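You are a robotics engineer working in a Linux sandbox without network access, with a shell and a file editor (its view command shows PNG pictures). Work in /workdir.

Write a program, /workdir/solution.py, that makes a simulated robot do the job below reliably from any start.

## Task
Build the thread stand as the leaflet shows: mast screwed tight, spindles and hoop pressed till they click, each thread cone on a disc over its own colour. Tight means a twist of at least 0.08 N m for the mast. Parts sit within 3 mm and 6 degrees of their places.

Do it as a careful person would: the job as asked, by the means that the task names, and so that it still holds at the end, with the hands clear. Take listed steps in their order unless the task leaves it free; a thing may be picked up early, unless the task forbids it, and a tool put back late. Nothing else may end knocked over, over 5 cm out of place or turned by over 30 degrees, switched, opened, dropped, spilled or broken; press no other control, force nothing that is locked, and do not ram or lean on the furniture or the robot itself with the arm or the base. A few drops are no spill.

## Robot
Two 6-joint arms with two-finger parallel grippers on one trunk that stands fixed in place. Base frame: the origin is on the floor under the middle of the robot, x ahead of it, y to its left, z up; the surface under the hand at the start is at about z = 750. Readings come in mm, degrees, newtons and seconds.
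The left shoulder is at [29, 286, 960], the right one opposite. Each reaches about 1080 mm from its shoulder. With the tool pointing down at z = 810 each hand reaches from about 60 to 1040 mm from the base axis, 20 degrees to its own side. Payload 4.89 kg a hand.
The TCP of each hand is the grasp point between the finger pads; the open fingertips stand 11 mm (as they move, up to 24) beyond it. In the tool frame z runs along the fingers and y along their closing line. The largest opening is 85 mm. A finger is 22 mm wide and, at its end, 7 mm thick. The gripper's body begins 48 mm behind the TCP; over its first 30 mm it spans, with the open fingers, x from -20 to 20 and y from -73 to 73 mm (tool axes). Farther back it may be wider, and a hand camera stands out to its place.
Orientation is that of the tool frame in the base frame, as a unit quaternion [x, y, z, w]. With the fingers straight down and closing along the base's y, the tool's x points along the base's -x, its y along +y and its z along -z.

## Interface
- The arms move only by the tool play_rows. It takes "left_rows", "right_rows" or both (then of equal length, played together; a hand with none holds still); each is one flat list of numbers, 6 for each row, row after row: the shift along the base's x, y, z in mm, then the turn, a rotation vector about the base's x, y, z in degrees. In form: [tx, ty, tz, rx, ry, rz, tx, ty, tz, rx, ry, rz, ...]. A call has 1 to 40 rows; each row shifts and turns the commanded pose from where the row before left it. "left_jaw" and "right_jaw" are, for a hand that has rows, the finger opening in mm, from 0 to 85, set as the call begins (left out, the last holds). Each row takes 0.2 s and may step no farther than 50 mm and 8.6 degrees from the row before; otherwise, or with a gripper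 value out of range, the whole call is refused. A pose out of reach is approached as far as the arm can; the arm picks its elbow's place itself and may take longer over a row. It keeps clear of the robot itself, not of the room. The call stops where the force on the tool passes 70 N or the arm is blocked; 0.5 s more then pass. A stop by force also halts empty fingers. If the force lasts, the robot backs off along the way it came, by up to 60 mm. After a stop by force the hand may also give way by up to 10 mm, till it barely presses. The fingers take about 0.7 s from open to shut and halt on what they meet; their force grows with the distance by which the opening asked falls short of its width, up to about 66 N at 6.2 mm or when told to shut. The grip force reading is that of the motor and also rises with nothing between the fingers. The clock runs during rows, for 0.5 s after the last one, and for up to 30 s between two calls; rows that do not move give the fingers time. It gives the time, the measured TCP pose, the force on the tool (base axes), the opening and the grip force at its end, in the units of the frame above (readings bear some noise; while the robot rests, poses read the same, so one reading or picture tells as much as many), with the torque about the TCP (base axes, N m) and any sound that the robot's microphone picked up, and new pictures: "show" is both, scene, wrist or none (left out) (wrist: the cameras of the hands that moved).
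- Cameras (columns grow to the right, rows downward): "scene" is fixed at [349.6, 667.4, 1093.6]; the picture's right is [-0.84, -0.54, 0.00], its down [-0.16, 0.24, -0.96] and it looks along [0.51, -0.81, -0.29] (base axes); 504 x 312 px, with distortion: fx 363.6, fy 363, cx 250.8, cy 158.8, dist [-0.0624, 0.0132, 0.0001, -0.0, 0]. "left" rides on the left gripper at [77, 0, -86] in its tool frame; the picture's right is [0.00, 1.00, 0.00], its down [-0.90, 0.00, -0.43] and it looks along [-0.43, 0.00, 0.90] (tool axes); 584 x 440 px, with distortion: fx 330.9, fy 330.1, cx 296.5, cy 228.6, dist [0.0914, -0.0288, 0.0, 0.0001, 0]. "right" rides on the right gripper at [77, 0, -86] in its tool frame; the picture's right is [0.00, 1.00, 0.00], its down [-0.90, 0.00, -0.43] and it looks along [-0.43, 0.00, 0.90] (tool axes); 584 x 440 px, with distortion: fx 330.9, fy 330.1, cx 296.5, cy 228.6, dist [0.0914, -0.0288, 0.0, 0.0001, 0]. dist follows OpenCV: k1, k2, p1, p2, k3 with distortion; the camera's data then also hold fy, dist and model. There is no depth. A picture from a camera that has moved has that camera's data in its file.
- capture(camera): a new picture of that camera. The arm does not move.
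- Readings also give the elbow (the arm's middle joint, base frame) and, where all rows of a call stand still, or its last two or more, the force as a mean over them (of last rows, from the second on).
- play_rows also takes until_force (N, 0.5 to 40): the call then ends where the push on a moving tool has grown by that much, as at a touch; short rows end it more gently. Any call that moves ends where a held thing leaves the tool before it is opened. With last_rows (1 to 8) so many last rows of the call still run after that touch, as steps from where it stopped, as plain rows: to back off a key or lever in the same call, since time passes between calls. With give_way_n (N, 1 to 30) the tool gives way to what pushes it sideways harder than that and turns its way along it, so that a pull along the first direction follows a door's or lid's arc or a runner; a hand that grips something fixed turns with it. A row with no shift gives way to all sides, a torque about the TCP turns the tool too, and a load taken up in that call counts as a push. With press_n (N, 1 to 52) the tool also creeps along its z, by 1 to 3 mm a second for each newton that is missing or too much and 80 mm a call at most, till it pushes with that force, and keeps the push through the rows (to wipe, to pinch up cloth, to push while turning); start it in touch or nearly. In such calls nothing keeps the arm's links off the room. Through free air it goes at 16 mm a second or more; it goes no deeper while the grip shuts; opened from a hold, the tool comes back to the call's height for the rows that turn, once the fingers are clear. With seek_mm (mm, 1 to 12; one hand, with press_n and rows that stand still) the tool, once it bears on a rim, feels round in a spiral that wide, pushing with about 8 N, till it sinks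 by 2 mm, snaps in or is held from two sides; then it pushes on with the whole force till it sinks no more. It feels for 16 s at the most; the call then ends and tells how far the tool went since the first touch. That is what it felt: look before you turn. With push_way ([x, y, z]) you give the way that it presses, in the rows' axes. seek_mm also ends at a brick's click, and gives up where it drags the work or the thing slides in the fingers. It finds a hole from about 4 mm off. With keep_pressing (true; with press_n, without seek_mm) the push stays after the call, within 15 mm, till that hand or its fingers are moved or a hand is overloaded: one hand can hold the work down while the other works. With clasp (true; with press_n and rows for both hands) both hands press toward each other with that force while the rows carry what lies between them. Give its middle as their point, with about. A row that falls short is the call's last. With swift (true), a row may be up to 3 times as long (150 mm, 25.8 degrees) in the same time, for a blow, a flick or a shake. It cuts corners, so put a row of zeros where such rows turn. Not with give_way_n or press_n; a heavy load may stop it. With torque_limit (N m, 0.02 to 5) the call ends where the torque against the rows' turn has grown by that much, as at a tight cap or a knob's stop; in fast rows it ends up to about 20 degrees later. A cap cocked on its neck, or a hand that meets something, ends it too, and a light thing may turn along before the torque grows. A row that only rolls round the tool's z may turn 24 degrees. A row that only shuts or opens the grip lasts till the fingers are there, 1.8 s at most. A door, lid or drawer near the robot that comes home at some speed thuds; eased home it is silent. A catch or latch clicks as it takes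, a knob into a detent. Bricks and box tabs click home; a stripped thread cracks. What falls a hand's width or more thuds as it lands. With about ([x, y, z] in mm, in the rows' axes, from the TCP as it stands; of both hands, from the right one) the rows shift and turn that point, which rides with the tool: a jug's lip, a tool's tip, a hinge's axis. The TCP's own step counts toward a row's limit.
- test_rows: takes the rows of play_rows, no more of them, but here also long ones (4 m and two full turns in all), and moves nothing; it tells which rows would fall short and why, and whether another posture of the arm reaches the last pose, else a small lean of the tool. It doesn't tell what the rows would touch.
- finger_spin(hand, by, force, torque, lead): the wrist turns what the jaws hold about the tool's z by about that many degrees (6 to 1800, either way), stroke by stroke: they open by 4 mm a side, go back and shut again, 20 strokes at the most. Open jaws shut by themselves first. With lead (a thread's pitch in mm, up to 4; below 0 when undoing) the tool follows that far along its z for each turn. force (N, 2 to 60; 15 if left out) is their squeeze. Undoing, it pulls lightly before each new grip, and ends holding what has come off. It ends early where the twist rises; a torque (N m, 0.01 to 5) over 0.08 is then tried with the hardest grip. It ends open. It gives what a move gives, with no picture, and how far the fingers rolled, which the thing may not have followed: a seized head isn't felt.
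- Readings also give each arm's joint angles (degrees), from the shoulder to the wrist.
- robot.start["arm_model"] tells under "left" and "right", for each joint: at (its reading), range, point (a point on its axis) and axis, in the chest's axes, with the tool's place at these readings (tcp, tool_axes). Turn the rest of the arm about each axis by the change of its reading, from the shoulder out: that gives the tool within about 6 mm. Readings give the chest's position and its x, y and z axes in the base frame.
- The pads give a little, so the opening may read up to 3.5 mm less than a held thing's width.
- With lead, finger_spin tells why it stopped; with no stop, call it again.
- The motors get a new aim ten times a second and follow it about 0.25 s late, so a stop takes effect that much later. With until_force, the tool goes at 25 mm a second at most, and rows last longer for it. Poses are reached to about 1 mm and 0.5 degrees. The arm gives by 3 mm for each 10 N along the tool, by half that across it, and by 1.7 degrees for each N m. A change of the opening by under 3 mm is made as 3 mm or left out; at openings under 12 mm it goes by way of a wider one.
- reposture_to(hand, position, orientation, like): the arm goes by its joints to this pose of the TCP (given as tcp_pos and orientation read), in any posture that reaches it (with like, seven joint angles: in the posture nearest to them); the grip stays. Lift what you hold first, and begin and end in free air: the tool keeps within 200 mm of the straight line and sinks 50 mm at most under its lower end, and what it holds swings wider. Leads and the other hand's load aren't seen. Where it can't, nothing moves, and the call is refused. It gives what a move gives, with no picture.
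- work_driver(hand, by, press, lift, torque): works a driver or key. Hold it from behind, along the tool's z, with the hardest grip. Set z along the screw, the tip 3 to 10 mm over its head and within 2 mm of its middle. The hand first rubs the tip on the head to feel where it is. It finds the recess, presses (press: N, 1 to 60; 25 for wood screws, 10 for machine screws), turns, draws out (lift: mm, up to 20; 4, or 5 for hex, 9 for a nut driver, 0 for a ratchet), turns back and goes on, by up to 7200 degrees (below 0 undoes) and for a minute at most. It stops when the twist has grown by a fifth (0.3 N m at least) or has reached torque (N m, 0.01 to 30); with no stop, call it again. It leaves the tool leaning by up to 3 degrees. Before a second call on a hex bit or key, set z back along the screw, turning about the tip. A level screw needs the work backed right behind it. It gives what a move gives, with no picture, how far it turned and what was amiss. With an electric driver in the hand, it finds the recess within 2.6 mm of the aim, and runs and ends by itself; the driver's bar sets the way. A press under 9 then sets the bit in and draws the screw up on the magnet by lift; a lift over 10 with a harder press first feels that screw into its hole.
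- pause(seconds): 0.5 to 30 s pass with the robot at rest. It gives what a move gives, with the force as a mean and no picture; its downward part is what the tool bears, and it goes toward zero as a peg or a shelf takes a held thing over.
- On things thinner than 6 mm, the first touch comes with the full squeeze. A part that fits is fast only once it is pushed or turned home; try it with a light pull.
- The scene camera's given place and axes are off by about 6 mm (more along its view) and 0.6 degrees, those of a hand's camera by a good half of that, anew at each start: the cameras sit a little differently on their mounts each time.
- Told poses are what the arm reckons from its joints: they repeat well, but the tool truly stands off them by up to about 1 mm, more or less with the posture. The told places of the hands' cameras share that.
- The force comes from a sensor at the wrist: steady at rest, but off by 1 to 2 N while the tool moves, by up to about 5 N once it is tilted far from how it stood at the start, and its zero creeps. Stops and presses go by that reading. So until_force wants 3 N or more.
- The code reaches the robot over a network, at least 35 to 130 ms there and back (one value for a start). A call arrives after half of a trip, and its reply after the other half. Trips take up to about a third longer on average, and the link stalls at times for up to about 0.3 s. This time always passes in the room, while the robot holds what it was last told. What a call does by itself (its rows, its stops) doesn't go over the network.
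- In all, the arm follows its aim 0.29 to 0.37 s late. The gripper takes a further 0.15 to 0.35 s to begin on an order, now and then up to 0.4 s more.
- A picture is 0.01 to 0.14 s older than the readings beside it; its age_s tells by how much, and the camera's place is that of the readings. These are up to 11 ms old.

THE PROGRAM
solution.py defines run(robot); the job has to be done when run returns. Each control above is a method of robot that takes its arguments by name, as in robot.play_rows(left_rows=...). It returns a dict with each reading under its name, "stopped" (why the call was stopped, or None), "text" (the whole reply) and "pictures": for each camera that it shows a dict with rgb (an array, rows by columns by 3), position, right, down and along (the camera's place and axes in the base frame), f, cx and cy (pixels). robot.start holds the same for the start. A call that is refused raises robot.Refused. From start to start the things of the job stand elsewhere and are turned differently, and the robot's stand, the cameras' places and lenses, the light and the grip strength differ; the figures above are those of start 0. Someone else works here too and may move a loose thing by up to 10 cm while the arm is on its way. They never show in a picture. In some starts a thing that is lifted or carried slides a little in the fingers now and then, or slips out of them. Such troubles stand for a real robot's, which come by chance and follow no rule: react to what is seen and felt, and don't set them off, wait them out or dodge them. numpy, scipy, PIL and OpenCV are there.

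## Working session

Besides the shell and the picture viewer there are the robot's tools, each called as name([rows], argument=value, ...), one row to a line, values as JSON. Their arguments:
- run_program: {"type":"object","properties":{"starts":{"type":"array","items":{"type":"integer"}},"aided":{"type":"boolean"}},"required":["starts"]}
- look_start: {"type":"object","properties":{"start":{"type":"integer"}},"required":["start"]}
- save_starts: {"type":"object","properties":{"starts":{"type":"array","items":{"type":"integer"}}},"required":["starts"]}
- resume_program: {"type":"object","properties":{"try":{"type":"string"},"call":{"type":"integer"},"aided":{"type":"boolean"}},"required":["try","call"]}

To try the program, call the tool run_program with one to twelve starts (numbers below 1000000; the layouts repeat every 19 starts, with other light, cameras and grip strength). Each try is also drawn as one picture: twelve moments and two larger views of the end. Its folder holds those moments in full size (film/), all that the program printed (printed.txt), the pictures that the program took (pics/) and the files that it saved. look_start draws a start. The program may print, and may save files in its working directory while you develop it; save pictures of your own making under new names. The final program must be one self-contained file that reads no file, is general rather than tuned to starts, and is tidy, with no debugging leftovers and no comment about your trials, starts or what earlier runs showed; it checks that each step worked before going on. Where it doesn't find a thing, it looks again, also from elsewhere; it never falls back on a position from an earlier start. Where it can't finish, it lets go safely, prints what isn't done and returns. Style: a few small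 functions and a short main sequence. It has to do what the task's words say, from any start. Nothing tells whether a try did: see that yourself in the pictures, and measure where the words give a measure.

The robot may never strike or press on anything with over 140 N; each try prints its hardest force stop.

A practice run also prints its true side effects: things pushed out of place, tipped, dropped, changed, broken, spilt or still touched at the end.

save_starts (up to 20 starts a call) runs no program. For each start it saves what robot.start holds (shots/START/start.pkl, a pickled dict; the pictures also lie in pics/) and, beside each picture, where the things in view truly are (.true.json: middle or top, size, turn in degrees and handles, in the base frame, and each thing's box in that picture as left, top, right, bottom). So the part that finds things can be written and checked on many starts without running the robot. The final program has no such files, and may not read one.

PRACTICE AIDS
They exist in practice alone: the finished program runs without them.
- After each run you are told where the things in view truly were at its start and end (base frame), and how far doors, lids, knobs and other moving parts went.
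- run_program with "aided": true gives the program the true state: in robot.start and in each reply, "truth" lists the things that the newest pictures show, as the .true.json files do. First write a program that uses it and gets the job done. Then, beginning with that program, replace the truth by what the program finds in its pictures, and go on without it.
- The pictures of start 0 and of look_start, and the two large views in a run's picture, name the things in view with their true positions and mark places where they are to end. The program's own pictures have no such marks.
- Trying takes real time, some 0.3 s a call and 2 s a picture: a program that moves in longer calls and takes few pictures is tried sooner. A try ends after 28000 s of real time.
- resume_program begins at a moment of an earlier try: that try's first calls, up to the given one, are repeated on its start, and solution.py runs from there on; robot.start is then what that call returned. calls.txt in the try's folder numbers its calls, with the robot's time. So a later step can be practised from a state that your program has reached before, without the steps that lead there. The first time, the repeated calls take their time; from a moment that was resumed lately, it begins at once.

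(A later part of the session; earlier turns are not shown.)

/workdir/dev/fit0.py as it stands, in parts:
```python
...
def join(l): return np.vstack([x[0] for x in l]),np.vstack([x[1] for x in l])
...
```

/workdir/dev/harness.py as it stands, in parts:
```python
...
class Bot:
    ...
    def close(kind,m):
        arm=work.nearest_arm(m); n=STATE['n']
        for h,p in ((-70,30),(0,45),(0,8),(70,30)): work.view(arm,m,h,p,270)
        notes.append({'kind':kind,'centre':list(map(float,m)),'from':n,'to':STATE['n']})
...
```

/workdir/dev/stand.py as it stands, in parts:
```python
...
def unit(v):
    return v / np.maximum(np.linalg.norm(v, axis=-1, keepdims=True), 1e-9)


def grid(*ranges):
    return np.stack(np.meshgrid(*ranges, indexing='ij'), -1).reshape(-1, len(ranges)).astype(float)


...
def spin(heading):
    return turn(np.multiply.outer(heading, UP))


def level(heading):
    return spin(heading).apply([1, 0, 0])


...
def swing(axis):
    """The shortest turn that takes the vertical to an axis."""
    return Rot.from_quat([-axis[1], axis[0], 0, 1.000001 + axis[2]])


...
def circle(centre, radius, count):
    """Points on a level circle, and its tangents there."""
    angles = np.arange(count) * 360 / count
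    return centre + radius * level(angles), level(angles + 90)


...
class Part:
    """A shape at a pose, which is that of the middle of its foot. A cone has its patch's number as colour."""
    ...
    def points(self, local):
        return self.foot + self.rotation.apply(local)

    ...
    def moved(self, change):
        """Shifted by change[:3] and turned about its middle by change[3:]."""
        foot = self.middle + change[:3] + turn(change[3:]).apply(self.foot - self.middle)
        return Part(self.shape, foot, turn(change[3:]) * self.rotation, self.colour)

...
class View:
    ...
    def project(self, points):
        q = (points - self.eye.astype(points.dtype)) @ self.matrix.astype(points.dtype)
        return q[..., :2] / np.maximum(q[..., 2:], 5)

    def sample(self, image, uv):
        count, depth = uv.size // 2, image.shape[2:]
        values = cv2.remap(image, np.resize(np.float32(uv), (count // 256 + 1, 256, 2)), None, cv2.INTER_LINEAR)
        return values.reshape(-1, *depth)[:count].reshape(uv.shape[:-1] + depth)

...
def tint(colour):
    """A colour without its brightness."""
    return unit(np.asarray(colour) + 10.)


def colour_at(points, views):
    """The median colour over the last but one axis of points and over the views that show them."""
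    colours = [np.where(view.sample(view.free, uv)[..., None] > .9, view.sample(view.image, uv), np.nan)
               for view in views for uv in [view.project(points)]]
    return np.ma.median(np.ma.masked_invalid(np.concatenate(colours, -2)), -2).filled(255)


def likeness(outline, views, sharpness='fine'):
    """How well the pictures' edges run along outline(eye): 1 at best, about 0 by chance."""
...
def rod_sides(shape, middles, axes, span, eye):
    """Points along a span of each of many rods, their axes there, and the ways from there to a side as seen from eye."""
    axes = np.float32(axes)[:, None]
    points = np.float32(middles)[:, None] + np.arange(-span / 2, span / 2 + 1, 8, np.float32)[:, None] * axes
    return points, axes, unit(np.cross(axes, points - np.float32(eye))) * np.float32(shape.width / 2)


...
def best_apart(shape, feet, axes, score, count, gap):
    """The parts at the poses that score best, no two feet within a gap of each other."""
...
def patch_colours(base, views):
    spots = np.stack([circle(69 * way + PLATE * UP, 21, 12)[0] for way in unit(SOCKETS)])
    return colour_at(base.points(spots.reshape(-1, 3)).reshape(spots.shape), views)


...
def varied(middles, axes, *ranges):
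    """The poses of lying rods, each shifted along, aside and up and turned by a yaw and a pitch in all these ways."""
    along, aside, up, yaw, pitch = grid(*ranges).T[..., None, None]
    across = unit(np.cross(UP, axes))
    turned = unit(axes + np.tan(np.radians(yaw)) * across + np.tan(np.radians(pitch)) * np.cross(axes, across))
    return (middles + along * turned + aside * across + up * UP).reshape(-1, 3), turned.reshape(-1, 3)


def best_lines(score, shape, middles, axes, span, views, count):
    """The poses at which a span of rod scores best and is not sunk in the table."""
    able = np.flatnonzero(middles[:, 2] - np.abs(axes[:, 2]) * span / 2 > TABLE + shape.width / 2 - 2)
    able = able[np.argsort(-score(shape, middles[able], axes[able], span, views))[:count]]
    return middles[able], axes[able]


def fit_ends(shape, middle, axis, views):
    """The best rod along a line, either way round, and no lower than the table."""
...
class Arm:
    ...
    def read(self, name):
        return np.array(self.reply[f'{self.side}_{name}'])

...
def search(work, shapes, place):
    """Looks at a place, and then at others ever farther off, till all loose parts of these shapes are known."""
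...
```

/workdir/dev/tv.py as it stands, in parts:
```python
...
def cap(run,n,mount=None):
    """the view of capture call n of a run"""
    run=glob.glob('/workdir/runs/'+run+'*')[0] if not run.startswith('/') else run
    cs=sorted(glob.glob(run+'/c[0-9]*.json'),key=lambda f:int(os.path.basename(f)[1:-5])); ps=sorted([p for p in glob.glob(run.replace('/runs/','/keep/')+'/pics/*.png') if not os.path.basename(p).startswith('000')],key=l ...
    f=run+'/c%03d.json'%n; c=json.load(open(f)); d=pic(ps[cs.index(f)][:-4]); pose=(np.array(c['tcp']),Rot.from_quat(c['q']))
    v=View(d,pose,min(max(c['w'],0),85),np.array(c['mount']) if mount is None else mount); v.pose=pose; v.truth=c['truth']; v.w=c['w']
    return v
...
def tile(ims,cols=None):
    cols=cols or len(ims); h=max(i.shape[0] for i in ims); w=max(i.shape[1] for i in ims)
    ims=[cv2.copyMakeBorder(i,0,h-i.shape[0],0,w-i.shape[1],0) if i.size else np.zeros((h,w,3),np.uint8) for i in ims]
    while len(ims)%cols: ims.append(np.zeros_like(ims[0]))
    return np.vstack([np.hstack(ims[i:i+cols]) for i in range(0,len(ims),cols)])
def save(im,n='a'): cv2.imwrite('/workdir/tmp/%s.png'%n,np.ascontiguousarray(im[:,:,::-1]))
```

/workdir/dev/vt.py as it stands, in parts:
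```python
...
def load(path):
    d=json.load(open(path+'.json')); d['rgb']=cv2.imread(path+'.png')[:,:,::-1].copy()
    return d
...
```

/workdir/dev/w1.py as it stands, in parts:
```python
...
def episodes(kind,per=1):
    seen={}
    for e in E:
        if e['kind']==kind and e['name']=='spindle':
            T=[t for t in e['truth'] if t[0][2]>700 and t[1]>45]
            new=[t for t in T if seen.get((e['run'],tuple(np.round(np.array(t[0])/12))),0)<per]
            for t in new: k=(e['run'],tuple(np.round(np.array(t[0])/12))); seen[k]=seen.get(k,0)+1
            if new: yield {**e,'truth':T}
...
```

View /workdir/tmp/a.png

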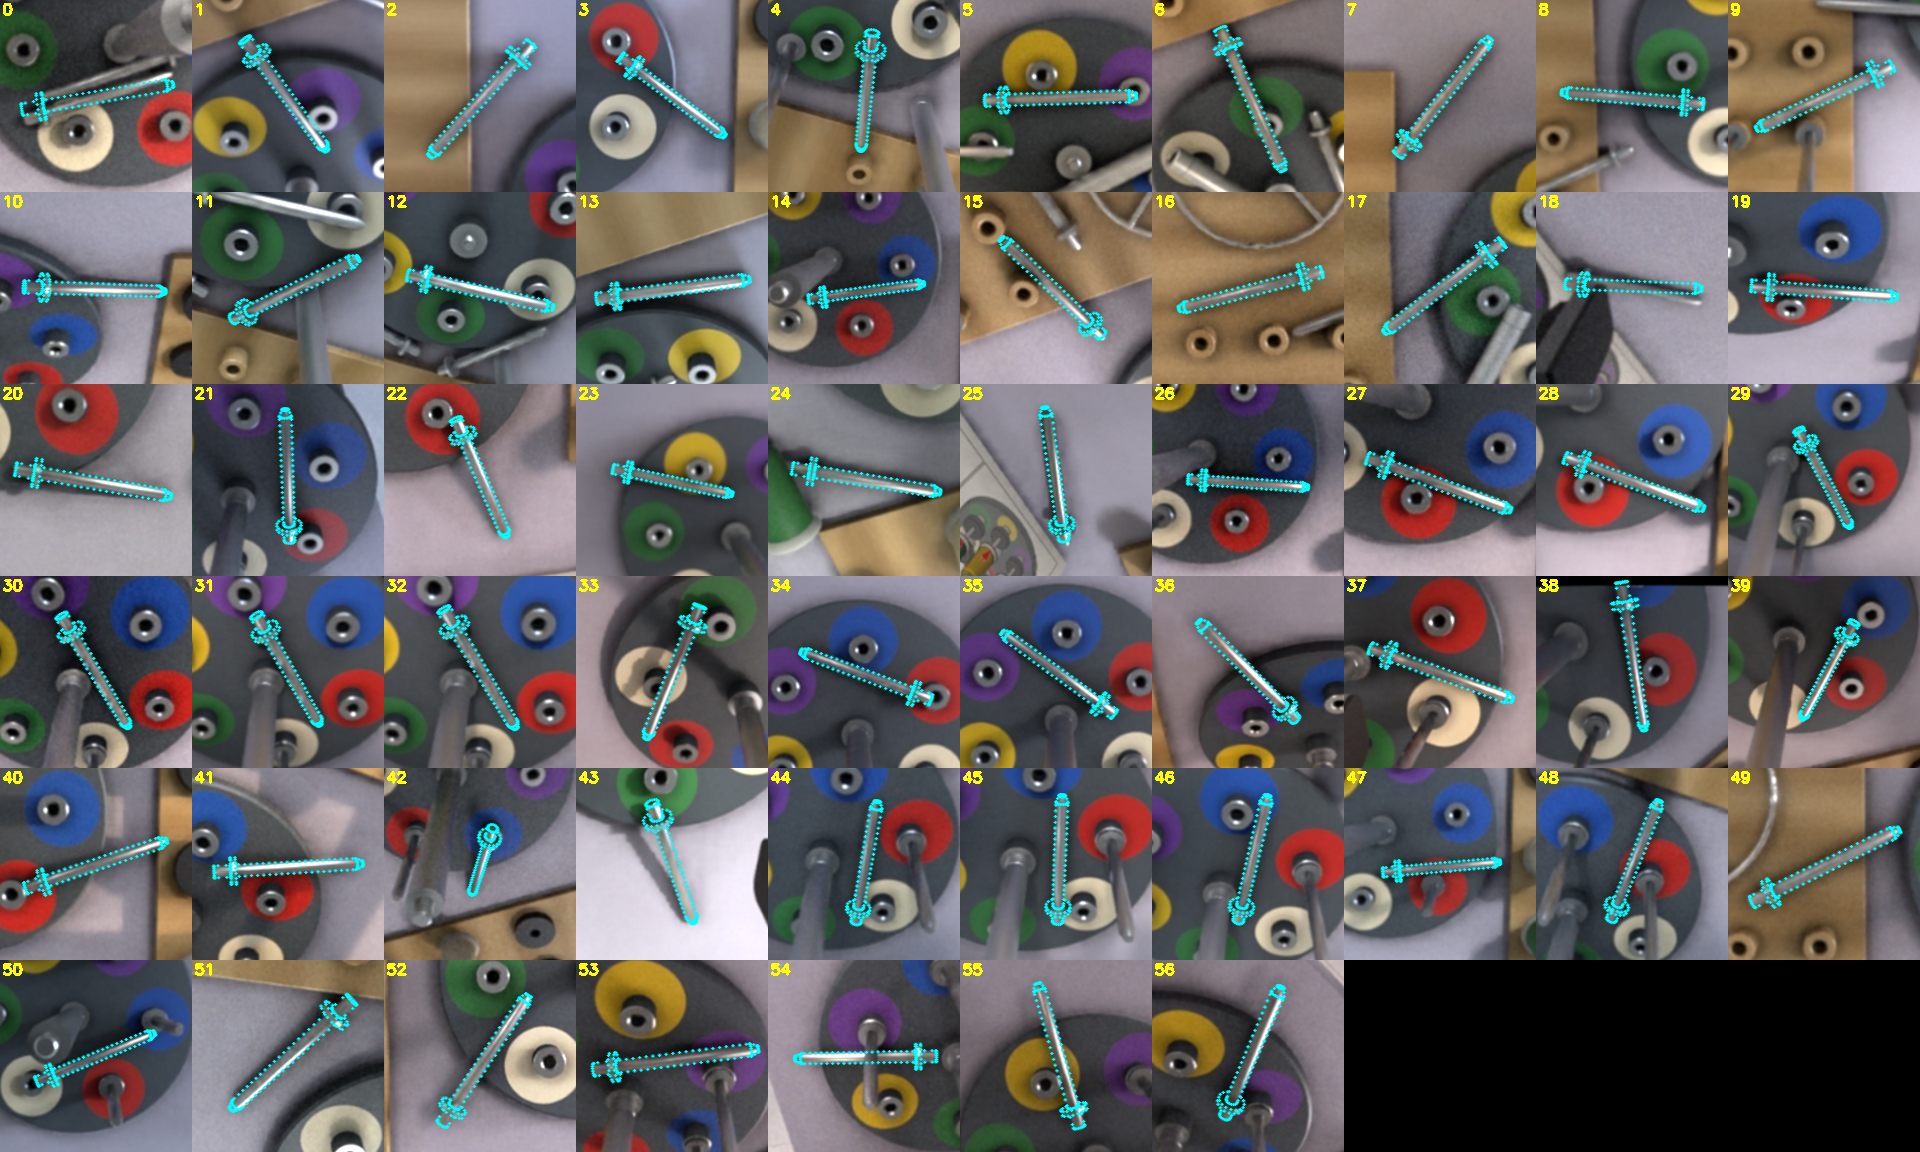

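```bash
cd /workdir; cat > tmp/t.py <<'E'
from w1 import *
C=pickle.load(open('/workdir/tmp/close.pkl','rb'))
ch=lambda c:(lambda L:np.stack([L[...,1]-(L[...,0]+L[...,2])/2,(L[...,0]-L[...,2])/1.7,L.mean(-1)],-1))(np.log(np.asarray(c)+1.))
for i,e in enumerate(C):
    if i in (0,18) or i%2: continue
    V=[cap(e['run'],k) for k in e['N']]; P=e['foot']+np.outer(np.arange(20,95,3),e['ax']); b=[t for v in V for t in v.truth if 'base' in t['name']]
    S=[];D=[]
    for v in V:
        uv=v.project(P); ok=v.sample(v.free,uv)>.9
        if ok.sum()>10: c=ch(v.sample(v.image,uv)[ok]); S.append(np.median(c,0)); D.append(np.percentile(np.linalg.norm((c-S[-1])[:,:2],axis=1),70))
    S=np.array(S); s=np.median(S,0); out='%d steel %s sdv %s in %.3f'%(i,s.round(2),S.std(0).round(3),np.median(D))
    if b:
        c=np.array(b[0]['centre'])*[1,1,0]
        pl=colour_at(circle(c+764.5*UP,35,30)[0],V); tb=colour_at(circle(c+750*UP,125,30)[0],V)
        out+=' plate %s table %s'%((ch(pl)-s).round(2),(ch(tb)-s).round(2))
    print(out)
E
dev/py tmp/t.py
```

```text
2 steel [-0.02 -0.04  4.68] sdv [0.   0.   0.04] in 0.009 plate [-0.   -0.09 -0.68] table [-0.06 -0.05  0.  ]
4 steel [ 0.   -0.01  4.88] sdv [0.   0.   0.13] in 0.009 plate [-0.   -0.07 -0.59] table [-0.06 -0.05  0.04]
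6 steel [0.01 0.1  4.95] sdv [0.   0.02 0.11] in 0.020 plate [-0.02 -0.08 -1.09] table [-0.06 -0.08 -0.22]
8 steel [-0.   -0.01  4.67] sdv [0.   0.   0.12] in 0.013 plate [-0.01 -0.06 -0.39] table [-0.05 -0.04  0.16]
10 steel [-0.   -0.02  4.86] sdv [0.   0.01 0.16] in 0.015 plate [ 0.   -0.07 -0.9 ] table [-0.04 -0.03 -0.12]
12 steel [ 0.01 -0.05  4.8 ] sdv [0.   0.01 0.12] in 0.011 plate [ 0.   -0.08 -0.69] table [-0.06 -0.03  0.01]
14 steel [-0.01  0.01  4.47] sdv [0.   0.   0.01] in 0.013 plate [-0.01 -0.08 -0.56] table [-0.05 -0.04  0.27]
16 steel [-0.    0.02  4.65] sdv [0.   0.   0.06] in 0.012 plate [-0.02 -0.05 -0.25] table [-0.07 -0.04  0.13]
20 steel [0.01 0.   4.69] sdv [0.01 0.01 0.31] in 0.014 plate [ 0.01 -0.06 -0.61] table [-0.05 -0.02  0.1 ]
22 steel [-0.01  0.03  4.65] sdv [0.   0.03 0.12] in 0.026 plate [-0.   -0.06 -0.57] table [-0.06 -0.02  0.06]
24 steel [ 0.04 -0.01  4.76] sdv [0.   0.   0.05] in 0.010 plate [-0.01 -0.09 -0.74] table [-0.07 -0.04  0.01]
26 steel [-0.01  0.02  4.6 ] sdv [0.01 0.01 0.12] in 0.021 plate [-0.01 -0.1  -0.75] table [-0.06 -0.04  0.17]
28 steel [-0.01  0.01  4.78] sdv [0.   0.01 0.17] in 0.019 plate [-0.   -0.06 -0.7 ] table [-0.03  0.02 -0.07]
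30 steel [-0.01  0.    4.51] sdv [0.   0.01 0.1 ] in 0.021 plate [-0.01 -0.08 -0.78] table [-0.07 -0.01  0.21]
32 steel [-0.01 -0.01  4.48] sdv [0.   0.01 0.09] in 0.025 plate [ 0.   -0.03 -0.38] table [-0.04  0.04  0.22]
34 steel [-0.01 -0.03  4.6 ] sdv [0.   0.   0.06] in 0.010 plate [-0.01 -0.06 -0.65] table [-0.06 -0.02  0.18]
36 steel [-0.02  0.07  4.6 ] sdv [0.   0.   0.14] in 0.010 plate [-0.01 -0.06 -0.76] table [-0.06 -0.03  0.06]
38 steel [-0.01 -0.02  4.77] sdv [0.   0.01 0.22] in 0.013 plate [ 0.   -0.07 -0.88] table [-0.06 -0.03 -0.02]
40 steel [ 0.01 -0.01  4.65] sdv [0.   0.01 0.22] in 0.011 plate [-0.   -0.02 -0.59] table [-0.06 -0.01  0.07]
42 steel [-0.01 -0.03  5.04] sdv [0.   0.01 0.32] in 0.019 plate [ 0.01 -0.05 -1.1 ] table [-0.06 -0.01 -0.27]
44 steel [ 0.   -0.06  4.68] sdv [0.   0.01 0.18] in 0.012 plate [-0.   -0.07 -0.54] table [-0.05 -0.01  0.14]
46 steel [-0.   -0.01  4.49] sdv [0.   0.   0.22] in 0.024 plate [ 0.   -0.07 -0.43] table [-0.05 -0.03  0.27]
48 steel [ 0.   -0.05  4.57] sdv [0.   0.01 0.09] in 0.014 plate [-0.   -0.08 -0.55] table [-0.06 -0.01  0.18]
50 steel [ 0.01 -0.07  4.4 ] sdv [0.   0.01 0.16] in 0.016 plate [ 0.   -0.09 -0.6 ] table [-0.06 -0.01  0.33]
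52 steel [-0.01  0.02  4.58] sdv [0.   0.01 0.09] in 0.014 plate [-0.01 -0.07 -0.39] table [-0.06 -0.04  0.22]
54 steel [-0.02  0.05  4.53] sdv [0.01 0.01 0.21] in 0.013 plate [-0.01 -0.07 -0.65] table [-0.06 -0.02  0.13]
56 steel [-0.02  0.05  4.64] sdv [0.   0.   0.16] in 0.011 plate [-0.   -0.06 -0.75] table [-0.05 -0.01 -0.01]
```

```bash
cd /workdir; cat >> dev/w1.py <<'E'
def side_of(run,k):
    r='/workdir/runs/'+run; cs=sorted(glob.glob(r+'/c[0-9]*.json'),key=lambda f:int(os.path.basename(f)[1:-5])); ps=sorted([p for p in glob.glob('/workdir/keep/'+run+'/pics/*.png') if not os.path.basename(p).startswith('000')],key=lambda f:int(os.path.basename(f).split('_')[0]))
    M={int(os.path.basename(c)[1:-5]):('left' if 'left' in os.path.basename(p) else 'right') for c,p in zip(cs,ps)}
    return M[k],[n for n in M if M[n]==M[k]]
_G={}
def greys(run,k):
    """plate, boss and patch colours in the first views of that camera"""
    side,N=side_of(run,k)
    if (run,side) not in _G:
        L=open('/workdir/runs/'+run+'/log.txt').read().split('\n'); pics=[]; out=None
        for l in L:
            if l.endswith('picture'): pics.append(int(l.split()[0][1:]))
            if l.startswith('calibrate') and pics[-1] in N:
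                import re; num=lambda s:[float(x) for x in re.findall(r'-?\d+\.?\d*',s)]
                f=num(l.split('[')[1])[:3]; h=float(re.search(r' h(-?\d+)',l)[1]); b=Part(BASE,f,spin(h)); V=[cap(run,n) for n in pics[-(6 if out else 4):]]
                out=dict(plate=colour_at(b.points(circle(PLATE*UP,30,30)[0]),V),boss=colour_at(b.points(circle(28*UP,9,20)[0]),V),patch=np.exp(np.log(patch_colours(b,V)+10).mean(0)),cream=max(patch_colours(b,V),key=min))
        _G[run,side]=out
    return _G[run,side]
E
cat > tmp/t.py <<'E'
from w1 import *
C=pickle.load(open('/workdir/tmp/close.pkl','rb'))
ch=lambda c:(lambda L:np.stack([L[...,1]-(L[...,0]+L[...,2])/2,(L[...,0]-L[...,2])/1.7,L.mean(-1)],-1))(np.log(np.asarray(c)+1.))
R=[]
for i,e in enumerate(C):
    if i in (0,18): continue
    V=[cap(e['run'],k) for k in e['N']]; P=e['foot']+np.outer(np.arange(20,95,3),e['ax']); s=ch(colour_at(P,V)); g=greys(e['run'],e['N'][0])
    if g: R.append([ch(x)-s for x in g.values()])
R=np.array(R); np.set_printoptions(precision=3); print(len(R),list(g)); print(R.mean(0)); print(R.std(0)); print(np.abs(R-R.mean(0)).max(0))
E
dev/py tmp/t.py
```

```text
55 ['plate', 'boss', 'patch', 'cream']
[[ 0.001 -0.073 -0.61 ]
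 [ 0.001 -0.003 -0.202]
 [-0.006  0.135 -0.206]
 [ 0.044  0.128  0.331]]
[[0.007 0.018 0.158]
 [0.006 0.01  0.124]
 [0.008 0.018 0.144]
 [0.006 0.02  0.158]]
[[0.018 0.052 0.38 ]
 [0.017 0.025 0.315]
 [0.02  0.067 0.361]
 [0.013 0.065 0.38 ]]
```

```bash
cd /workdir; cat >> dev/w1.py <<'E'
def steely(v,steel,sig=.02,blur=.7,dark=.6,wl=0,A=100):
    v=copy.copy(v); im=cv2.GaussianBlur(v.image,(0,0),blur) if blur else v.image
    d=np.linalg.norm(tint(im)-tint(steel),axis=2); L=im.mean(2)
    m=np.exp(-(d/sig)**2/2)*np.clip(L/(dark*np.mean(steel))*2-1,0,1)
    v.image=np.float32(np.dstack([A*m,wl*np.log(L+10)]))
    gx, gy = (cv2.Sobel(v.image, -1, k, 1 - k) / 8 for k in (1, 0))
    power = (gx * gx + gy * gy).sum(2)
    noise = 3 * np.median(power) + 20
    grain = np.dstack([(gy * gy - gx * gx).sum(2), -2 * (gx * gy).sum(2)]) / (power + noise)[..., None]
    v.fine, v.coarse = (cv2.GaussianBlur(np.float32(grain), (0, 0), b) for b in (.5, 1.6))
    return v
E
cat > tmp/t.py <<'E'
from w1 import *
W=list(episodes('wide')); W=[dict(run='037_start183',N=[136,138,140]),dict(run='037_start187',N=[181,183,185])]+W[3::9]
o=[]
for e in W[:6]:
    k=e['N'][1]; v=cap(e['run'],k); s=steely(v,greys(e['run'],k)['boss']); o.append(np.vstack([np.clip(v.image*1.25,0,255),np.dstack([s.image[...,0]*2.5]*3)]).astype(np.uint8)[np.r_[0:360,440:800],60:520])
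save(tile(o,3))
E
dev/py tmp/t.py
```

```text
(no output)
```

View /workdir/tmp/a.png

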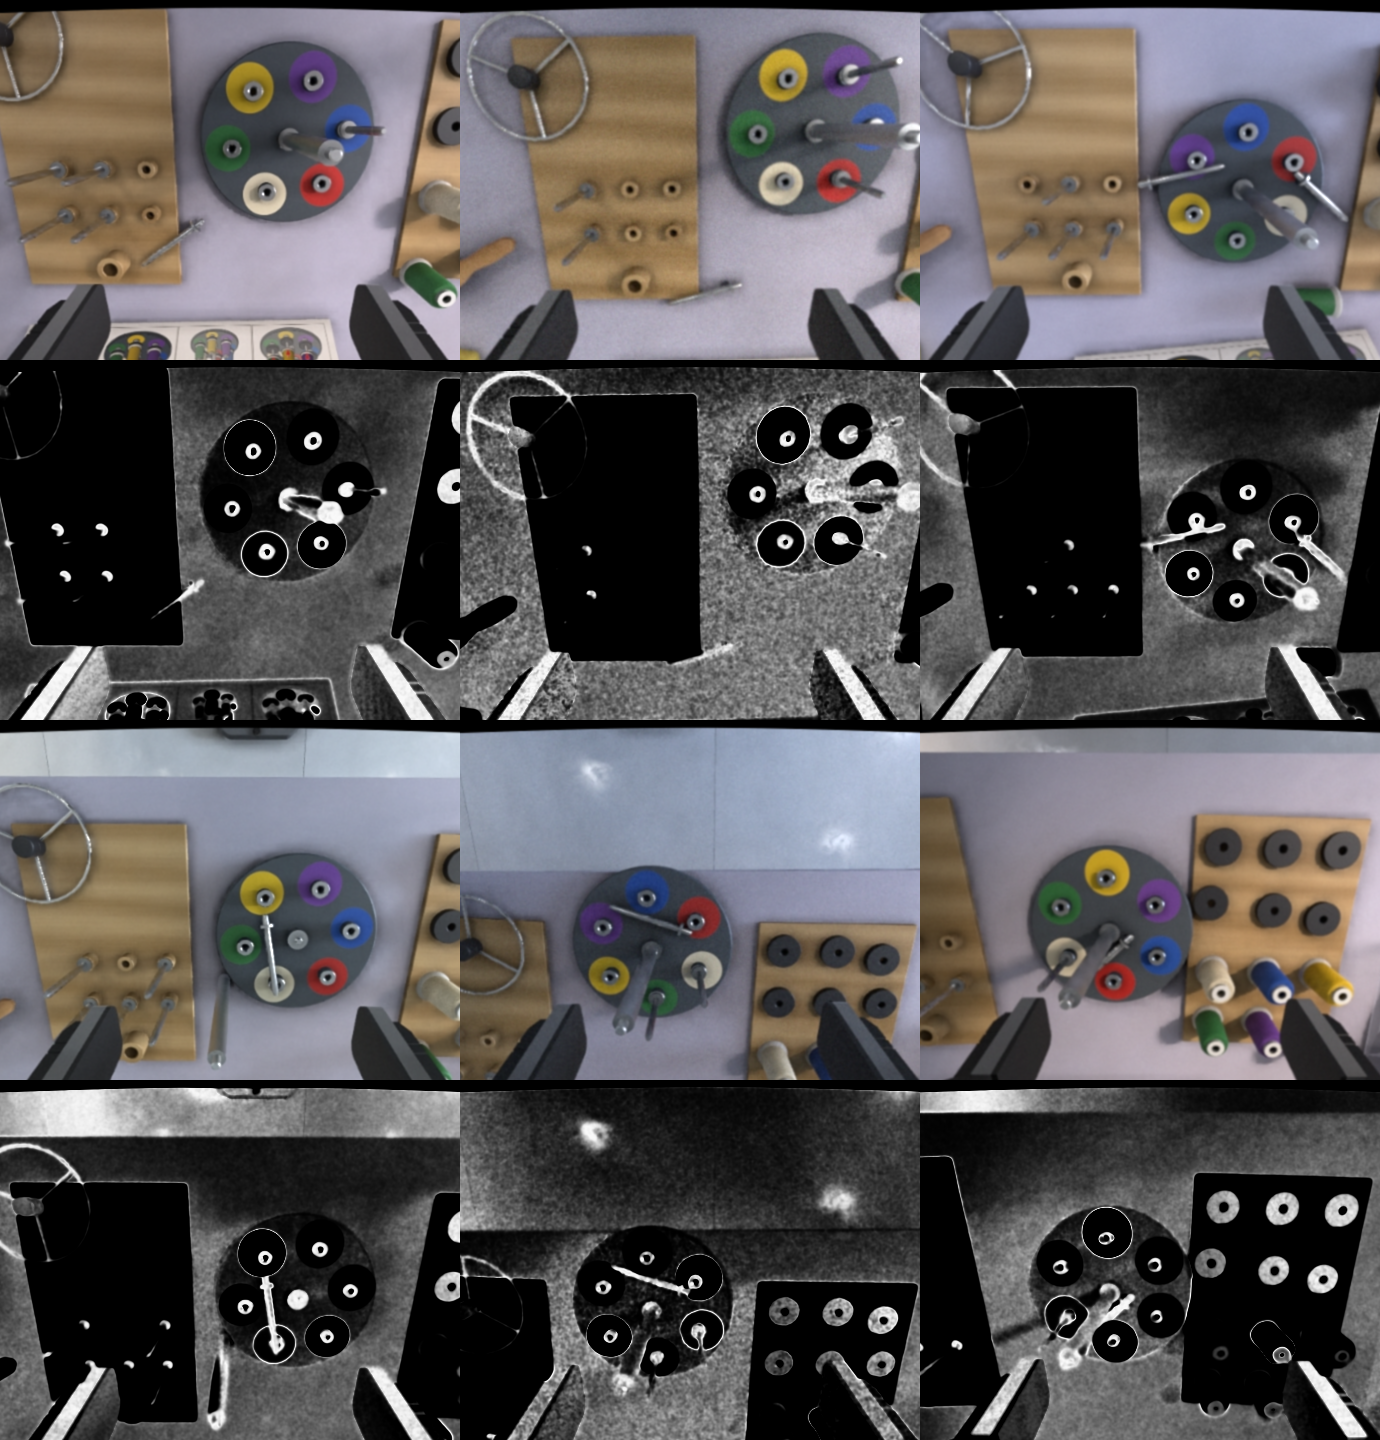

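```bash
cd /workdir; cat >> dev/w1.py <<'E'
def logsteel(v,steel,eps=.012,blur=.7,dark=.0,wl=0,A=40,nz=2):
    v=copy.copy(v); im=cv2.GaussianBlur(v.image,(0,0),blur) if blur else v.image
    d=np.linalg.norm(tint(im)-tint(steel),axis=2); L=im.mean(2)
    m=-np.log(d+eps+dark*np.clip(1-L/np.mean(steel),0,1)**2)
    v.steel=np.float32(m)
    v.image=np.float32(np.dstack([A*m,wl*np.log(L+10)]))
    gx, gy = (cv2.Sobel(v.image, -1, k, 1 - k) / 8 for k in (1, 0))
    power = (gx * gx + gy * gy).sum(2)
    noise = 3 * np.median(power) + nz
    grain = np.dstack([(gy * gy - gx * gx).sum(2), -2 * (gx * gy).sum(2)]) / (power + noise)[..., None]
    v.fine, v.coarse = (cv2.GaussianBlur(np.float32(grain), (0, 0), b) for b in (.5, 1.6))
    return v
def steel_scores(shape, middles, axes, span, views, inner=.5,gap=2,cap=.4):
    total = weight = 0
    for view in views:
        points, _, sides = rod_sides(shape, middles, axes, span, view.eye)
        uv = view.project(points)
        side = view.project(points + sides) - uv
        clear, free = side + gap * unit(side), view.sample(view.free, uv)
        left, right, *body = (view.sample(view.steel, uv + step) for step in (-clear, clear, -inner * side, inner * side))
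        total += (free * np.tanh(((body[0]+body[1])/2 - np.maximum(left,right))/cap)).sum(-1)
        weight += (.3 + .7 * free).sum(-1)
    return total / weight
E
cat > dev/w2.py <<'E'
"""wide: rank of the true rod"""
from w1 import *
import functools
W=list(episodes('wide'))
for run,N,c,T in (('037_start183',[136,138,140],[701,-48,750],[772,-139,760]),('037_start187',[181,183,185],[831,-120,750],None)): W.insert(0,dict(run=run,N=N,centre=c,truth=[(T,90)] if T else []))
def lying(shape, views, centre, score):
    spots = grid(np.arange(-220, 221, 15), np.arange(-220, 221, 3), TABLE + shape.width / 2 + np.arange(0, 37, 6))
    spots, span, poses = spots[np.hypot(*spots[:, :2].T) < 220], .7 * shape.height, []
    for heading in np.arange(0., 180, 9):
        pieces = spin(heading).apply(spots) + centre * [1, 1, 0], np.tile(level(heading), (len(spots), 1))
        pieces = best_lines(score, shape, *pieces, 32, views, 100)
        poses.append(best_lines(score, shape, *varied(*pieces, [-12, 0, 12], [-1,1], [0], [-3, 0, 3], np.arange(-25, 26, 5)), span, views, 400))
    middles, axes = map(np.vstack, zip(*poses))
    s = score(shape, middles, axes, span, views)
    return best_apart(shape, middles - axes * shape.height / 2, axes, s, 5, shape.height / 2)
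if __name__=='__main__':
  mode=eval('dict(%s)'%sys.argv[2]); score=functools.partial(steel_scores,**eval('dict(%s)'%sys.argv[3])); t0=time.time(); ranks=[]
  for e in W[int(sys.argv[1])::2]:
    g=greys(e['run'],e['N'][0])
    if not g: continue
    V=[logsteel(cap(e['run'],k),g['boss'],**mode) for k in e['N']]
    R=lying(SPINDLE,V,np.array(e['centre']),score); sc=[score(SPINDLE,p.middle[None],p.axis[None],71,V)[0] for p in R]; out='';hit=set()
    for t,_ in e['truth']:
        k=[i for i,p in enumerate(R) if np.linalg.norm(p.middle-t)<38]; hit|=set(k); out+=' #%d %.2f e%d'%(k[0],sc[k[0]],np.linalg.norm(R[k[0]].middle-t)) if k else ' MISS'; ranks.append(k[0] if k else 9)
    if not e['truth']: out=str([p.middle.round().tolist() for p in R[:2]])
    print(e['run'][1:3],e['run'][9:],e['N'][0],out,'o'+''.join(' %.2f'%s for i,s in enumerate(sc) if i not in hit)[:5],end=' | ',flush=True)
  print('\n',np.bincount(ranks),time.time()-t0)
E
cat > dev/two <<'E'
#!/bin/sh
s=$1; shift
/workdir/dev/py $s 0 "$@" > /workdir/tmp/o0.txt 2>&1 &
/workdir/dev/py $s 1 "$@" > /workdir/tmp/o1.txt 2>&1; wait; cat /workdir/tmp/o0.txt /workdir/tmp/o1.txt
E
chmod +x dev/two; dev/two dev/w2.py 'dark=.1' ''
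```

```text
37 187 181 [[727.0, -263.0, 766.0], [717.0, -306.0, 759.0]] o 0.63 | 21 76 126  #0 0.72 e8 o 0.46 | 21 78 109  #0 0.94 e6 o 0.51 | 21 78 141  #2 0.76 e23 #0 0.87 e15 #1 0.88 e4 o 0.79 | 21 84 107  #0 0.80 e9 o 0.75 | 21 84 139  #0 1.00 e5 #3 0.70 e15 #1 0.92 e2 o 0.62 | 21 86 125  #0 0.97 e11 #1 0.97 e8 o 0.71 | 21 88 99  #0 0.99 e13 o 0.66 | 21 88 131  #0 0.98 e13 #1 0.93 e6 #2 0.80 e28 o 0.74 | 21 90 125  #1 0.87 e16 #0 0.99 e10 o 0.74 | 21 92 108  #0 0.90 e12 o 0.62 | 22 107 426  #1 0.75 e16 o 0.71 | 22 110 499  #0 0.97 e6 #1 0.85 e14 o 0.70 | 22 96 432  #0 0.86 e20 o 0.48 | 25 1020 225  #0 0.91 e5 o 0.67 | 35 150 151  #0 0.82 e7 o 0.59 | 35 150 221  #0 0.72 e14 o 0.63 | 35 150 268  #0 0.77 e14 o 0.50 | 35 153 114  #0 0.70 e1 o 0.62 | 35 157 184  #0 0.99 e3 o 0.74 | 35 157 260  #0 0.97 e6 o 0.57 | 35 157 360  #0 0.99 e14 o 0.62 | 35 161 423  #0 0.85 e11 o 0.60 | 36 176 131  #0 0.79 e3 o 0.53 | 36 178 158  #0 0.84 e4 o 0.70 | 36 178 361  #0 0.80 e7 o 0.52 | 37 181 221  #0 1.00 e8 o 0.82 | 37 188 151  #0 0.75 e5 o 0.63 | 37 189 302  #0 0.90 e4 o 0.80 | 37 189 364  #0 0.81 e10 o 0.69 | 
 [28  7  2  1] 110.58556151390076
37 183 136  #0 0.93 e12 o 0.51 | 21 76 143  #0 0.82 e7 #0 0.82 e15 o 0.77 | 21 78 125  #1 0.83 e13 o 0.83 | 21 82 119  #0 0.94 e4 o 0.82 | 21 84 123  #0 0.99 e11 #2 0.70 e3 o 0.70 | 21 86 109  #0 0.94 e8 o 0.72 | 21 86 142  #0 0.97 e11 #3 0.78 e2 #1 0.85 e11 o 0.79 | 21 88 115  #1 0.96 e7 #0 0.97 e7 o 0.72 | 21 90 109  #0 0.84 e10 o 0.71 | 21 90 141  #1 0.98 e8 #0 1.00 e12 o 0.76 | 21 92 140  #1 0.80 e10 #0 0.83 e13 o 0.61 | 22 110 255  #0 0.98 e3 o 0.62 | 22 96 280  #0 0.72 e11 o 0.57 | 22 97 138  #0 0.80 e12 o 0.70 | 35 150 132  #0 0.78 e15 o 0.49 | 35 150 177  #0 0.86 e13 o 0.42 | 35 150 247  #0 0.80 e15 o 0.56 | 35 150 295  #0 0.77 e15 o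 0.56 | 35 157 156  #0 0.99 e3 o 0.46 | 35 157 210  #0 0.98 e14 o 0.36 | 35 157 334  #0 0.90 e13 o 0.37 | 35 161 122  #0 0.85 e16 o 0.51 | 35 164 163  #0 0.89 e10 o 0.49 | 36 178 130  #0 0.91 e15 o 0.70 | 36 178 214  MISS o 0.74 | 36 178 545  #0 0.91 e4 o 0.67 | 37 185 440  #0 0.84 e18 o 0.71 | 37 189 117  #0 0.95 e6 o 0.81 | 37 189 333  #0 0.99 e5 o 0.79 | 37 189 395  #0 0.96 e12 o 0.70 | 
 [29  5  1  1  0  0  0  0  0  1] 108.03059792518616
```

```bash
cd /workdir; cat > dev/w4.py <<'E'
"""close: fit from a rough guess"""
from w1 import *
import functools
C=pickle.load(open('/workdir/tmp/close.pkl','rb'))
def settle2(rod,views,score):
    shape, steps = rod.shape, np.arange(-4, 5)
    line = rod.middle[None], rod.axis[None]
    for ranges,span in ((([-24, -12, 0, 12, 24], 2 * steps, 4 * steps, 3 * steps, 6*steps),.7), (([-8, 0, 8], .6 * steps, steps, steps, steps),.8)):
        line = best_lines(score, shape, *varied(*line, *ranges), span * shape.height, views, 1)
    return fit_ends(shape, line[0][0], line[1][0], views)
if __name__=='__main__':
  mode=eval('dict(%s)'%sys.argv[2]); score=functools.partial(steel_scores,**eval('dict(%s)'%sys.argv[3])); t0=time.time(); bad=0
  for i,e in list(enumerate(C))[int(sys.argv[1])::2]:
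    if i in(0,18): continue
    rng=np.random.default_rng(i); g=greys(e['run'],e['N'][0]); P=[cap(e['run'],k) for k in e['N']]; V=[logsteel(v,g['boss'],**mode) for v in P]
    T=Part(SPINDLE,e['foot'],swing(e['ax'])); guess=T.moved(np.r_[rng.normal(0,[2,2,3])+T.axis*rng.normal(0,10),rng.normal(0,[4,4,2])])
    p=settle2(guess,V,score); d=p.middle-T.middle; al=d@T.axis; off=np.linalg.norm(d-al*T.axis); an=np.degrees(np.arccos(min(p.axis@T.axis,1))); b=abs(al)>5 or off>2.5 or an>5; bad+=b
    print('%s%d %.0f %.1f %.0f m%.2f s%.2f'%('BAD '*int(b),i,al,off,an,likeness(p.outline,V),score(SPINDLE,p.middle[None],p.axis[None],80,V)[0]),end=' | ',flush=True)
  print('\n',bad,time.time()-t0)
E
dev/two dev/w4.py 'dark=.1' ''
```

```text
2 0 0.1 2 m0.45 s0.75 | 4 -1 1.5 1 m0.45 s0.86 | 6 0 0.8 0 m0.40 s0.52 | 8 -0 0.7 2 m0.42 s0.89 | BAD 10 -1 3.0 180 m0.32 s0.81 | 12 1 0.6 1 m0.56 s0.85 | 14 -0 1.1 1 m0.38 s0.78 | 16 -0 1.7 1 m0.45 s0.96 | 20 -1 2.0 3 m0.36 s0.71 | BAD 22 -2 2.8 179 m0.16 s0.44 | 24 -0 0.3 0 m0.42 s0.81 | 26 -1 0.4 1 m0.44 s0.71 | 28 0 1.1 2 m0.37 s0.74 | 30 1 0.5 1 m0.35 s0.53 | 32 0 0.4 0 m0.27 s0.54 | 34 -1 0.6 1 m0.40 s0.95 | 36 -0 0.5 1 m0.49 s0.92 | 38 -0 1.2 3 m0.44 s0.91 | BAD 40 -26 6.5 8 m0.21 s0.25 | BAD 42 1 1.5 179 m0.25 s0.71 | 44 -0 1.2 1 m0.34 s0.78 | 46 -0 0.7 1 m0.34 s0.37 | 48 -0 2.3 1 m0.37 s0.77 | BAD 50 34 0.7 178 m0.22 s0.38 | 52 0 0.4 1 m0.41 s0.81 | 54 -0 0.2 1 m0.47 s0.89 | 56 -0 0.4 0 m0.46 s0.89 | 
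 5 36.22250294685364
1 0 0.3 1 m0.44 s0.73 | 3 0 0.7 0 m0.45 s0.93 | BAD 5 17 0.5 178 m0.38 s0.73 | 7 -0 0.5 2 m0.34 s0.83 | 9 -0 1.4 2 m0.41 s0.90 | 11 0 0.2 0 m0.48 s0.87 | 13 -0 0.4 1 m0.47 s0.90 | 15 -2 2.2 3 m0.36 s0.89 | BAD 17 15 1.5 175 m0.18 s0.40 | 19 -0 0.5 1 m0.46 s0.93 | 21 -0 1.2 4 m0.45 s0.95 | 23 0 0.1 1 m0.47 s0.77 | 25 -3 1.7 2 m0.42 s0.84 | 27 0 1.6 0 m0.37 s0.73 | 29 0 0.4 1 m0.30 s0.54 | BAD 31 -25 0.3 179 m0.22 s0.56 | 33 1 1.4 3 m0.30 s0.65 | 35 -0 0.4 2 m0.46 s0.94 | 37 0 0.8 1 m0.44 s0.86 | 39 -0 1.2 1 m0.41 s0.93 | 41 -0 0.7 1 m0.36 s0.77 | 43 0 2.5 2 m0.27 s0.52 | 45 -0 0.4 1 m0.35 s0.73 | 47 0 0.1 1 m0.34 s0.79 | 49 -0 1.0 2 m0.48 s0.94 | 51 -0 0.5 2 m0.29 s0.67 | 53 -1 0.3 1 m0.46 s0.80 | 55 -0 0.5 1 m0.43 s0.80 | 
 3 37.03854727745056
```

```bash
cd /workdir; cat > dev/w5.py <<'E'
"""close: fit from a rough guess, by probes"""
from w1 import *
C=pickle.load(open('/workdir/tmp/close.pkl','rb'))
K=dict(gap=2.3,cap=.4,din=1.5,dout=2.5,ws=1.,step=4,inner=.4)
def shaft_probes(shape,span,step=8):
    r=shape.width/2
    return np.float32([[(z,(-1)**k*r*K['inner']),(z,-r-K['gap']),(z,r+K['gap'])] for k,z in enumerate(np.arange(-span/2,span/2+1,step))])
def end_probes(shape):
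    corners=[(0,0),*shape.profile,(shape.height,0)]
    return np.float32([[((z0+z1-shape.height)/2+d*np.sign(r1-r0),side*(r0+r1)/2) for d in (K['din'],-K['dout'],-K['dout'])] for (z0,r0),(z1,r1) in zip(corners,corners[1:]) if abs(r1-r0)>1.5 for side in (-1,1)])
def probe_scores(probes,middles,axes,views):
    total=weight=0; middles,axes=np.float32(middles),np.float32(axes)
    for view in views:
        frame=np.stack([axes,unit(np.cross(axes,middles-np.float32(view.eye)))],1)
        uv=view.project(middles[:,None]+probes.reshape(-1,2)@frame).reshape(len(middles),-1,3,2)
        steel,free=view.sample(view.steel,uv),view.sample(view.free,uv[:,:,0])
        total+=(free*np.tanh((steel[...,0]-np.maximum(steel[...,1],steel[...,2]))/K['cap'])).sum(1); weight+=(.3+.7*free).sum(1)
    return total/weight
def best(probes,middles,axes,views,count=1):
    k=np.argsort(-probe_scores(probes,middles,axes,views))[:count]; return middles[k],axes[k]
def settle3(rod,views):
    shape,steps=rod.shape,np.arange(-4,5); line=rod.middle[None],rod.axis[None]; H=shape.height
    sh=shaft_probes(shape,.7*H); full=np.vstack([shaft_probes(shape,H-4,K['step']),*[end_probes(shape)]*int(K['ws']*2)])
    line=best(sh,*varied(*line,[-24,-12,0,12,24],2*steps,4*steps,3*steps,6*steps),views,K.get('n1',1))
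    line=best(sh,*varied(*line,[-8,0,8],.6*steps,steps,steps,steps),views)
    line=np.vstack([line[0]]*2),np.vstack([line[1],-line[1]])
    line=best(full,*varied(*line,np.arange(-40,41),[-1,0,1],[0],[-1.5,0,1.5],[-2,0,2]),views,K.get('n2',1))
    line=best(full,*varied(*line,*[np.arange(-2,3)*.6]*5),views)
    return Part(shape,line[0][0]-line[1][0]*H/2,swing(line[1][0]))
def marks(p,V): return [probe_scores(x,p.middle[None],p.axis[None],V)[0] for x in (shaft_probes(p.shape,p.shape.height-4,4),end_probes(p.shape))]
if __name__=='__main__':
  mode=eval('dict(%s)'%sys.argv[2]); K.update(eval('dict(%s)'%sys.argv[3])); t0=time.time(); bad=0; A=[]
  for i,e in list(enumerate(C))[int(sys.argv[1])::2]:
    if i in(0,18): continue
    rng=np.random.default_rng(i); g=greys(e['run'],e['N'][0]); P=[cap(e['run'],k) for k in e['N']]; V=[logsteel(v,g['boss'],**mode) for v in P]
    T=Part(SPINDLE,e['foot'],swing(e['ax'])); guess=T.moved(np.r_[rng.normal(0,[2,2,3])+T.axis*rng.normal(0,10),rng.normal(0,[4,4,2])])
    p=settle3(guess,V); d=p.middle-T.middle; al=d@T.axis; off=np.linalg.norm(d-al*T.axis); an=np.degrees(np.arccos(min(p.axis@T.axis,1))); b=abs(al)>5 or off>3 or an>5; bad+=b
    if b or len(sys.argv)>4: print('%s%d %.0f %.1f %.0f s%.2f e%.2f'%('BAD '*int(b),i,al,off,an,*marks(p,V)),end=' | ',flush=True)
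    if not b: A.append([abs(al),off,an,*marks(p,V)])
  print('\n',bad,np.mean(A,0),np.min(A,0)[3:],round(time.time()-t0))
E
dev/two dev/w5.py 'dark=.1' '' v
```

```text
2 0 1.5 1 s0.85 e0.81 | 4 0 2.1 2 s0.87 e0.75 | 6 -0 1.4 3 s0.58 e0.83 | 8 -0 1.3 0 s0.88 e0.71 | 10 1 2.9 2 s0.79 e0.94 | 12 -0 1.3 1 s0.92 e0.86 | 14 -0 0.6 2 s0.80 e0.60 | 16 0 2.6 2 s0.99 e0.88 | 20 -1 0.6 4 s0.68 e0.45 | 22 1 0.8 1 s0.40 e0.52 | 24 -2 2.0 2 s0.82 e0.69 | 26 1 0.4 2 s0.72 e0.57 | 28 1 1.8 1 s0.73 e0.70 | 30 -1 2.4 4 s0.59 e0.59 | 32 1 0.1 1 s0.54 e0.50 | 34 -0 1.8 1 s0.91 e0.77 | 36 -1 2.1 2 s0.96 e0.89 | 38 1 1.1 2 s0.92 e0.89 | 40 1 2.9 4 s0.69 e0.49 | BAD 42 1 0.8 179 s0.71 e0.37 | 44 -0 1.8 5 s0.82 e0.72 | BAD 46 -2 3.0 178 s0.43 e0.52 | 48 0 2.5 2 s0.83 e0.79 | BAD 50 -4 1.6 177 s0.63 e0.37 | 52 -0 2.0 2 s0.82 e0.66 | 54 -0 1.9 2 s0.89 e0.72 | 56 -1 0.6 2 s0.92 e0.74 | 
 3 [0.58 1.6  2.09 0.79 0.71] [0.4  0.45] 39
1 1 2.3 3 s0.74 e0.77 | 3 1 2.2 2 s0.83 e0.73 | 5 -1 0.7 1 s0.91 e0.73 | 7 -1 1.8 2 s0.82 e0.61 | 9 -1 1.5 1 s0.92 e0.67 | 11 -0 2.0 1 s0.93 e0.80 | 13 -0 2.1 2 s0.92 e0.79 | 15 -2 0.2 1 s0.93 e0.68 | 17 -0 2.1 2 s0.76 e0.87 | 19 0 1.5 2 s0.93 e0.71 | 21 1 2.3 3 s0.93 e0.92 | 23 -0 0.8 3 s0.83 e0.75 | 25 -4 3.0 1 s0.84 e0.68 | 27 -1 1.3 3 s0.75 e0.64 | 29 1 0.2 1 s0.55 e0.52 | 31 2 1.2 1 s0.61 e0.70 | 33 1 1.6 1 s0.63 e0.52 | 35 -1 3.0 2 s0.94 e0.87 | 37 1 2.0 2 s0.88 e0.75 | 39 1 1.9 4 s0.94 e0.79 | 41 1 1.2 1 s0.76 e0.56 | 43 -0 1.5 1 s0.61 e0.40 | BAD 45 -0 0.6 5 s0.70 e0.65 | 47 0 1.7 1 s0.82 e0.79 | 49 -1 2.0 2 s0.97 e0.88 | 51 -0 1.1 2 s0.70 e0.55 | 53 -1 1.6 3 s0.85 e0.86 | 55 -2 0.5 1 s0.85 e0.74 | 
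 1 [0.9  1.6  1.77 0.82 0.71] [0.55 0.4 ] 39
```

```bash
cd /workdir; sed -i 's/    return Part(shape,line\[0\]\[0\]-line\[1\]\[0\]\*H\/2,swing(line\[1\]\[0\]))/    p=Part(shape,line[0][0]-line[1][0]*H\/2,swing(line[1][0]))\n    return refine(p,views,freedom(2,2,2,3,3,3),(2.5,1.5)) if K.get("ref") else p/' dev/w5.py
for a in "dark=.1|cap=.8" "dark=.2|cap=.6,ref=1" "dark=.1|ws=2,ref=1" "dark=.1,blur=0|dout=3.5,ref=1" "dark=.05,eps=.02|cap=.4,ref=1" "dark=.1|inner=.6,gap=1.7,cap=.6" "dark=.2,eps=.02,blur=0|cap=.6,din=1.65,dout=3,ws=1.5,ref=1"; do echo "## $a"; dev/two dev/w5.py "${a%|*}" "${a#*|}" | tr '\n' ' ' | sed 's/ s0[^|]*|/|/g'; echo; done
```

```text
## dark=.1|cap=.8
BAD 20 -1 0.9 5| BAD 32 -25 1.3 178| BAD 46 -1 3.4 178| BAD 50 -4 1.3 178|   4 [0.63 1.57 1.61 0.69 0.59] [0.3  0.33] 37   0 [0.7  1.44 1.56 0.69 0.56] [0.42 0.3 ] 38 
## dark=.2|cap=.6,ref=1
BAD 42 2 0.1 177| BAD 46 -1 1.8 178| BAD 50 -3 0.9 176|   3 [0.38 1.07 1.96 0.75 0.62] [0.33 0.39] 39   0 [0.48 0.98 1.43 0.77 0.61] [0.44 0.32] 40 
## dark=.1|ws=2,ref=1
BAD 16 -0 3.1 4| BAD 46 -1 2.3 179| BAD 50 -4 0.6 178|   3 [0.6  0.99 1.96 0.75 0.64] [0.35 0.4 ] 41   0 [0.55 0.92 1.5  0.79 0.66] [0.52 0.4 ] 42 
## dark=.1,blur=0|dout=3.5,ref=1
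BAD 40 -0 2.3 6| BAD 46 -1 2.4 179|   2 [0.66 0.72 1.49 0.75 0.68] [0.35 0.39] 39   0 [0.51 0.77 1.34 0.79 0.69] [0.51 0.43] 41 
## dark=.05,eps=.02|cap=.4,ref=1
BAD 32 -11 0.2 179| BAD 40 -0 1.8 5| BAD 42 2 0.2 180| BAD 46 -1 1.6 178|   4 [0.5  0.74 1.42 0.73 0.62] [0.36 0.31] 39   0 [0.52 0.74 1.22 0.73 0.6 ] [0.41 0.31] 40 
## dark=.1|inner=.6,gap=1.7,cap=.6
BAD 20 -1 1.4 5| BAD 46 1 3.2 1|   2 [0.66 1.46 1.79 0.66 0.64] [0.36 0.38] 36 BAD 25 -4 3.6 1|   1 [0.77 1.31 1.62 0.67 0.63] [0.34 0.34] 37 
## dark=.2,eps=.02,blur=0|cap=.6,din=1.65,dout=3,ws=1.5,ref=1
BAD 40 0 3.6 7| BAD 42 5 0.3 2| BAD 46 -1 2.7 179|   3 [0.42 0.85 1.58 0.71 0.61] [0.29 0.29] 40   0 [0.44 0.78 1.11 0.74 0.6 ] [0.38 0.34] 41 
```

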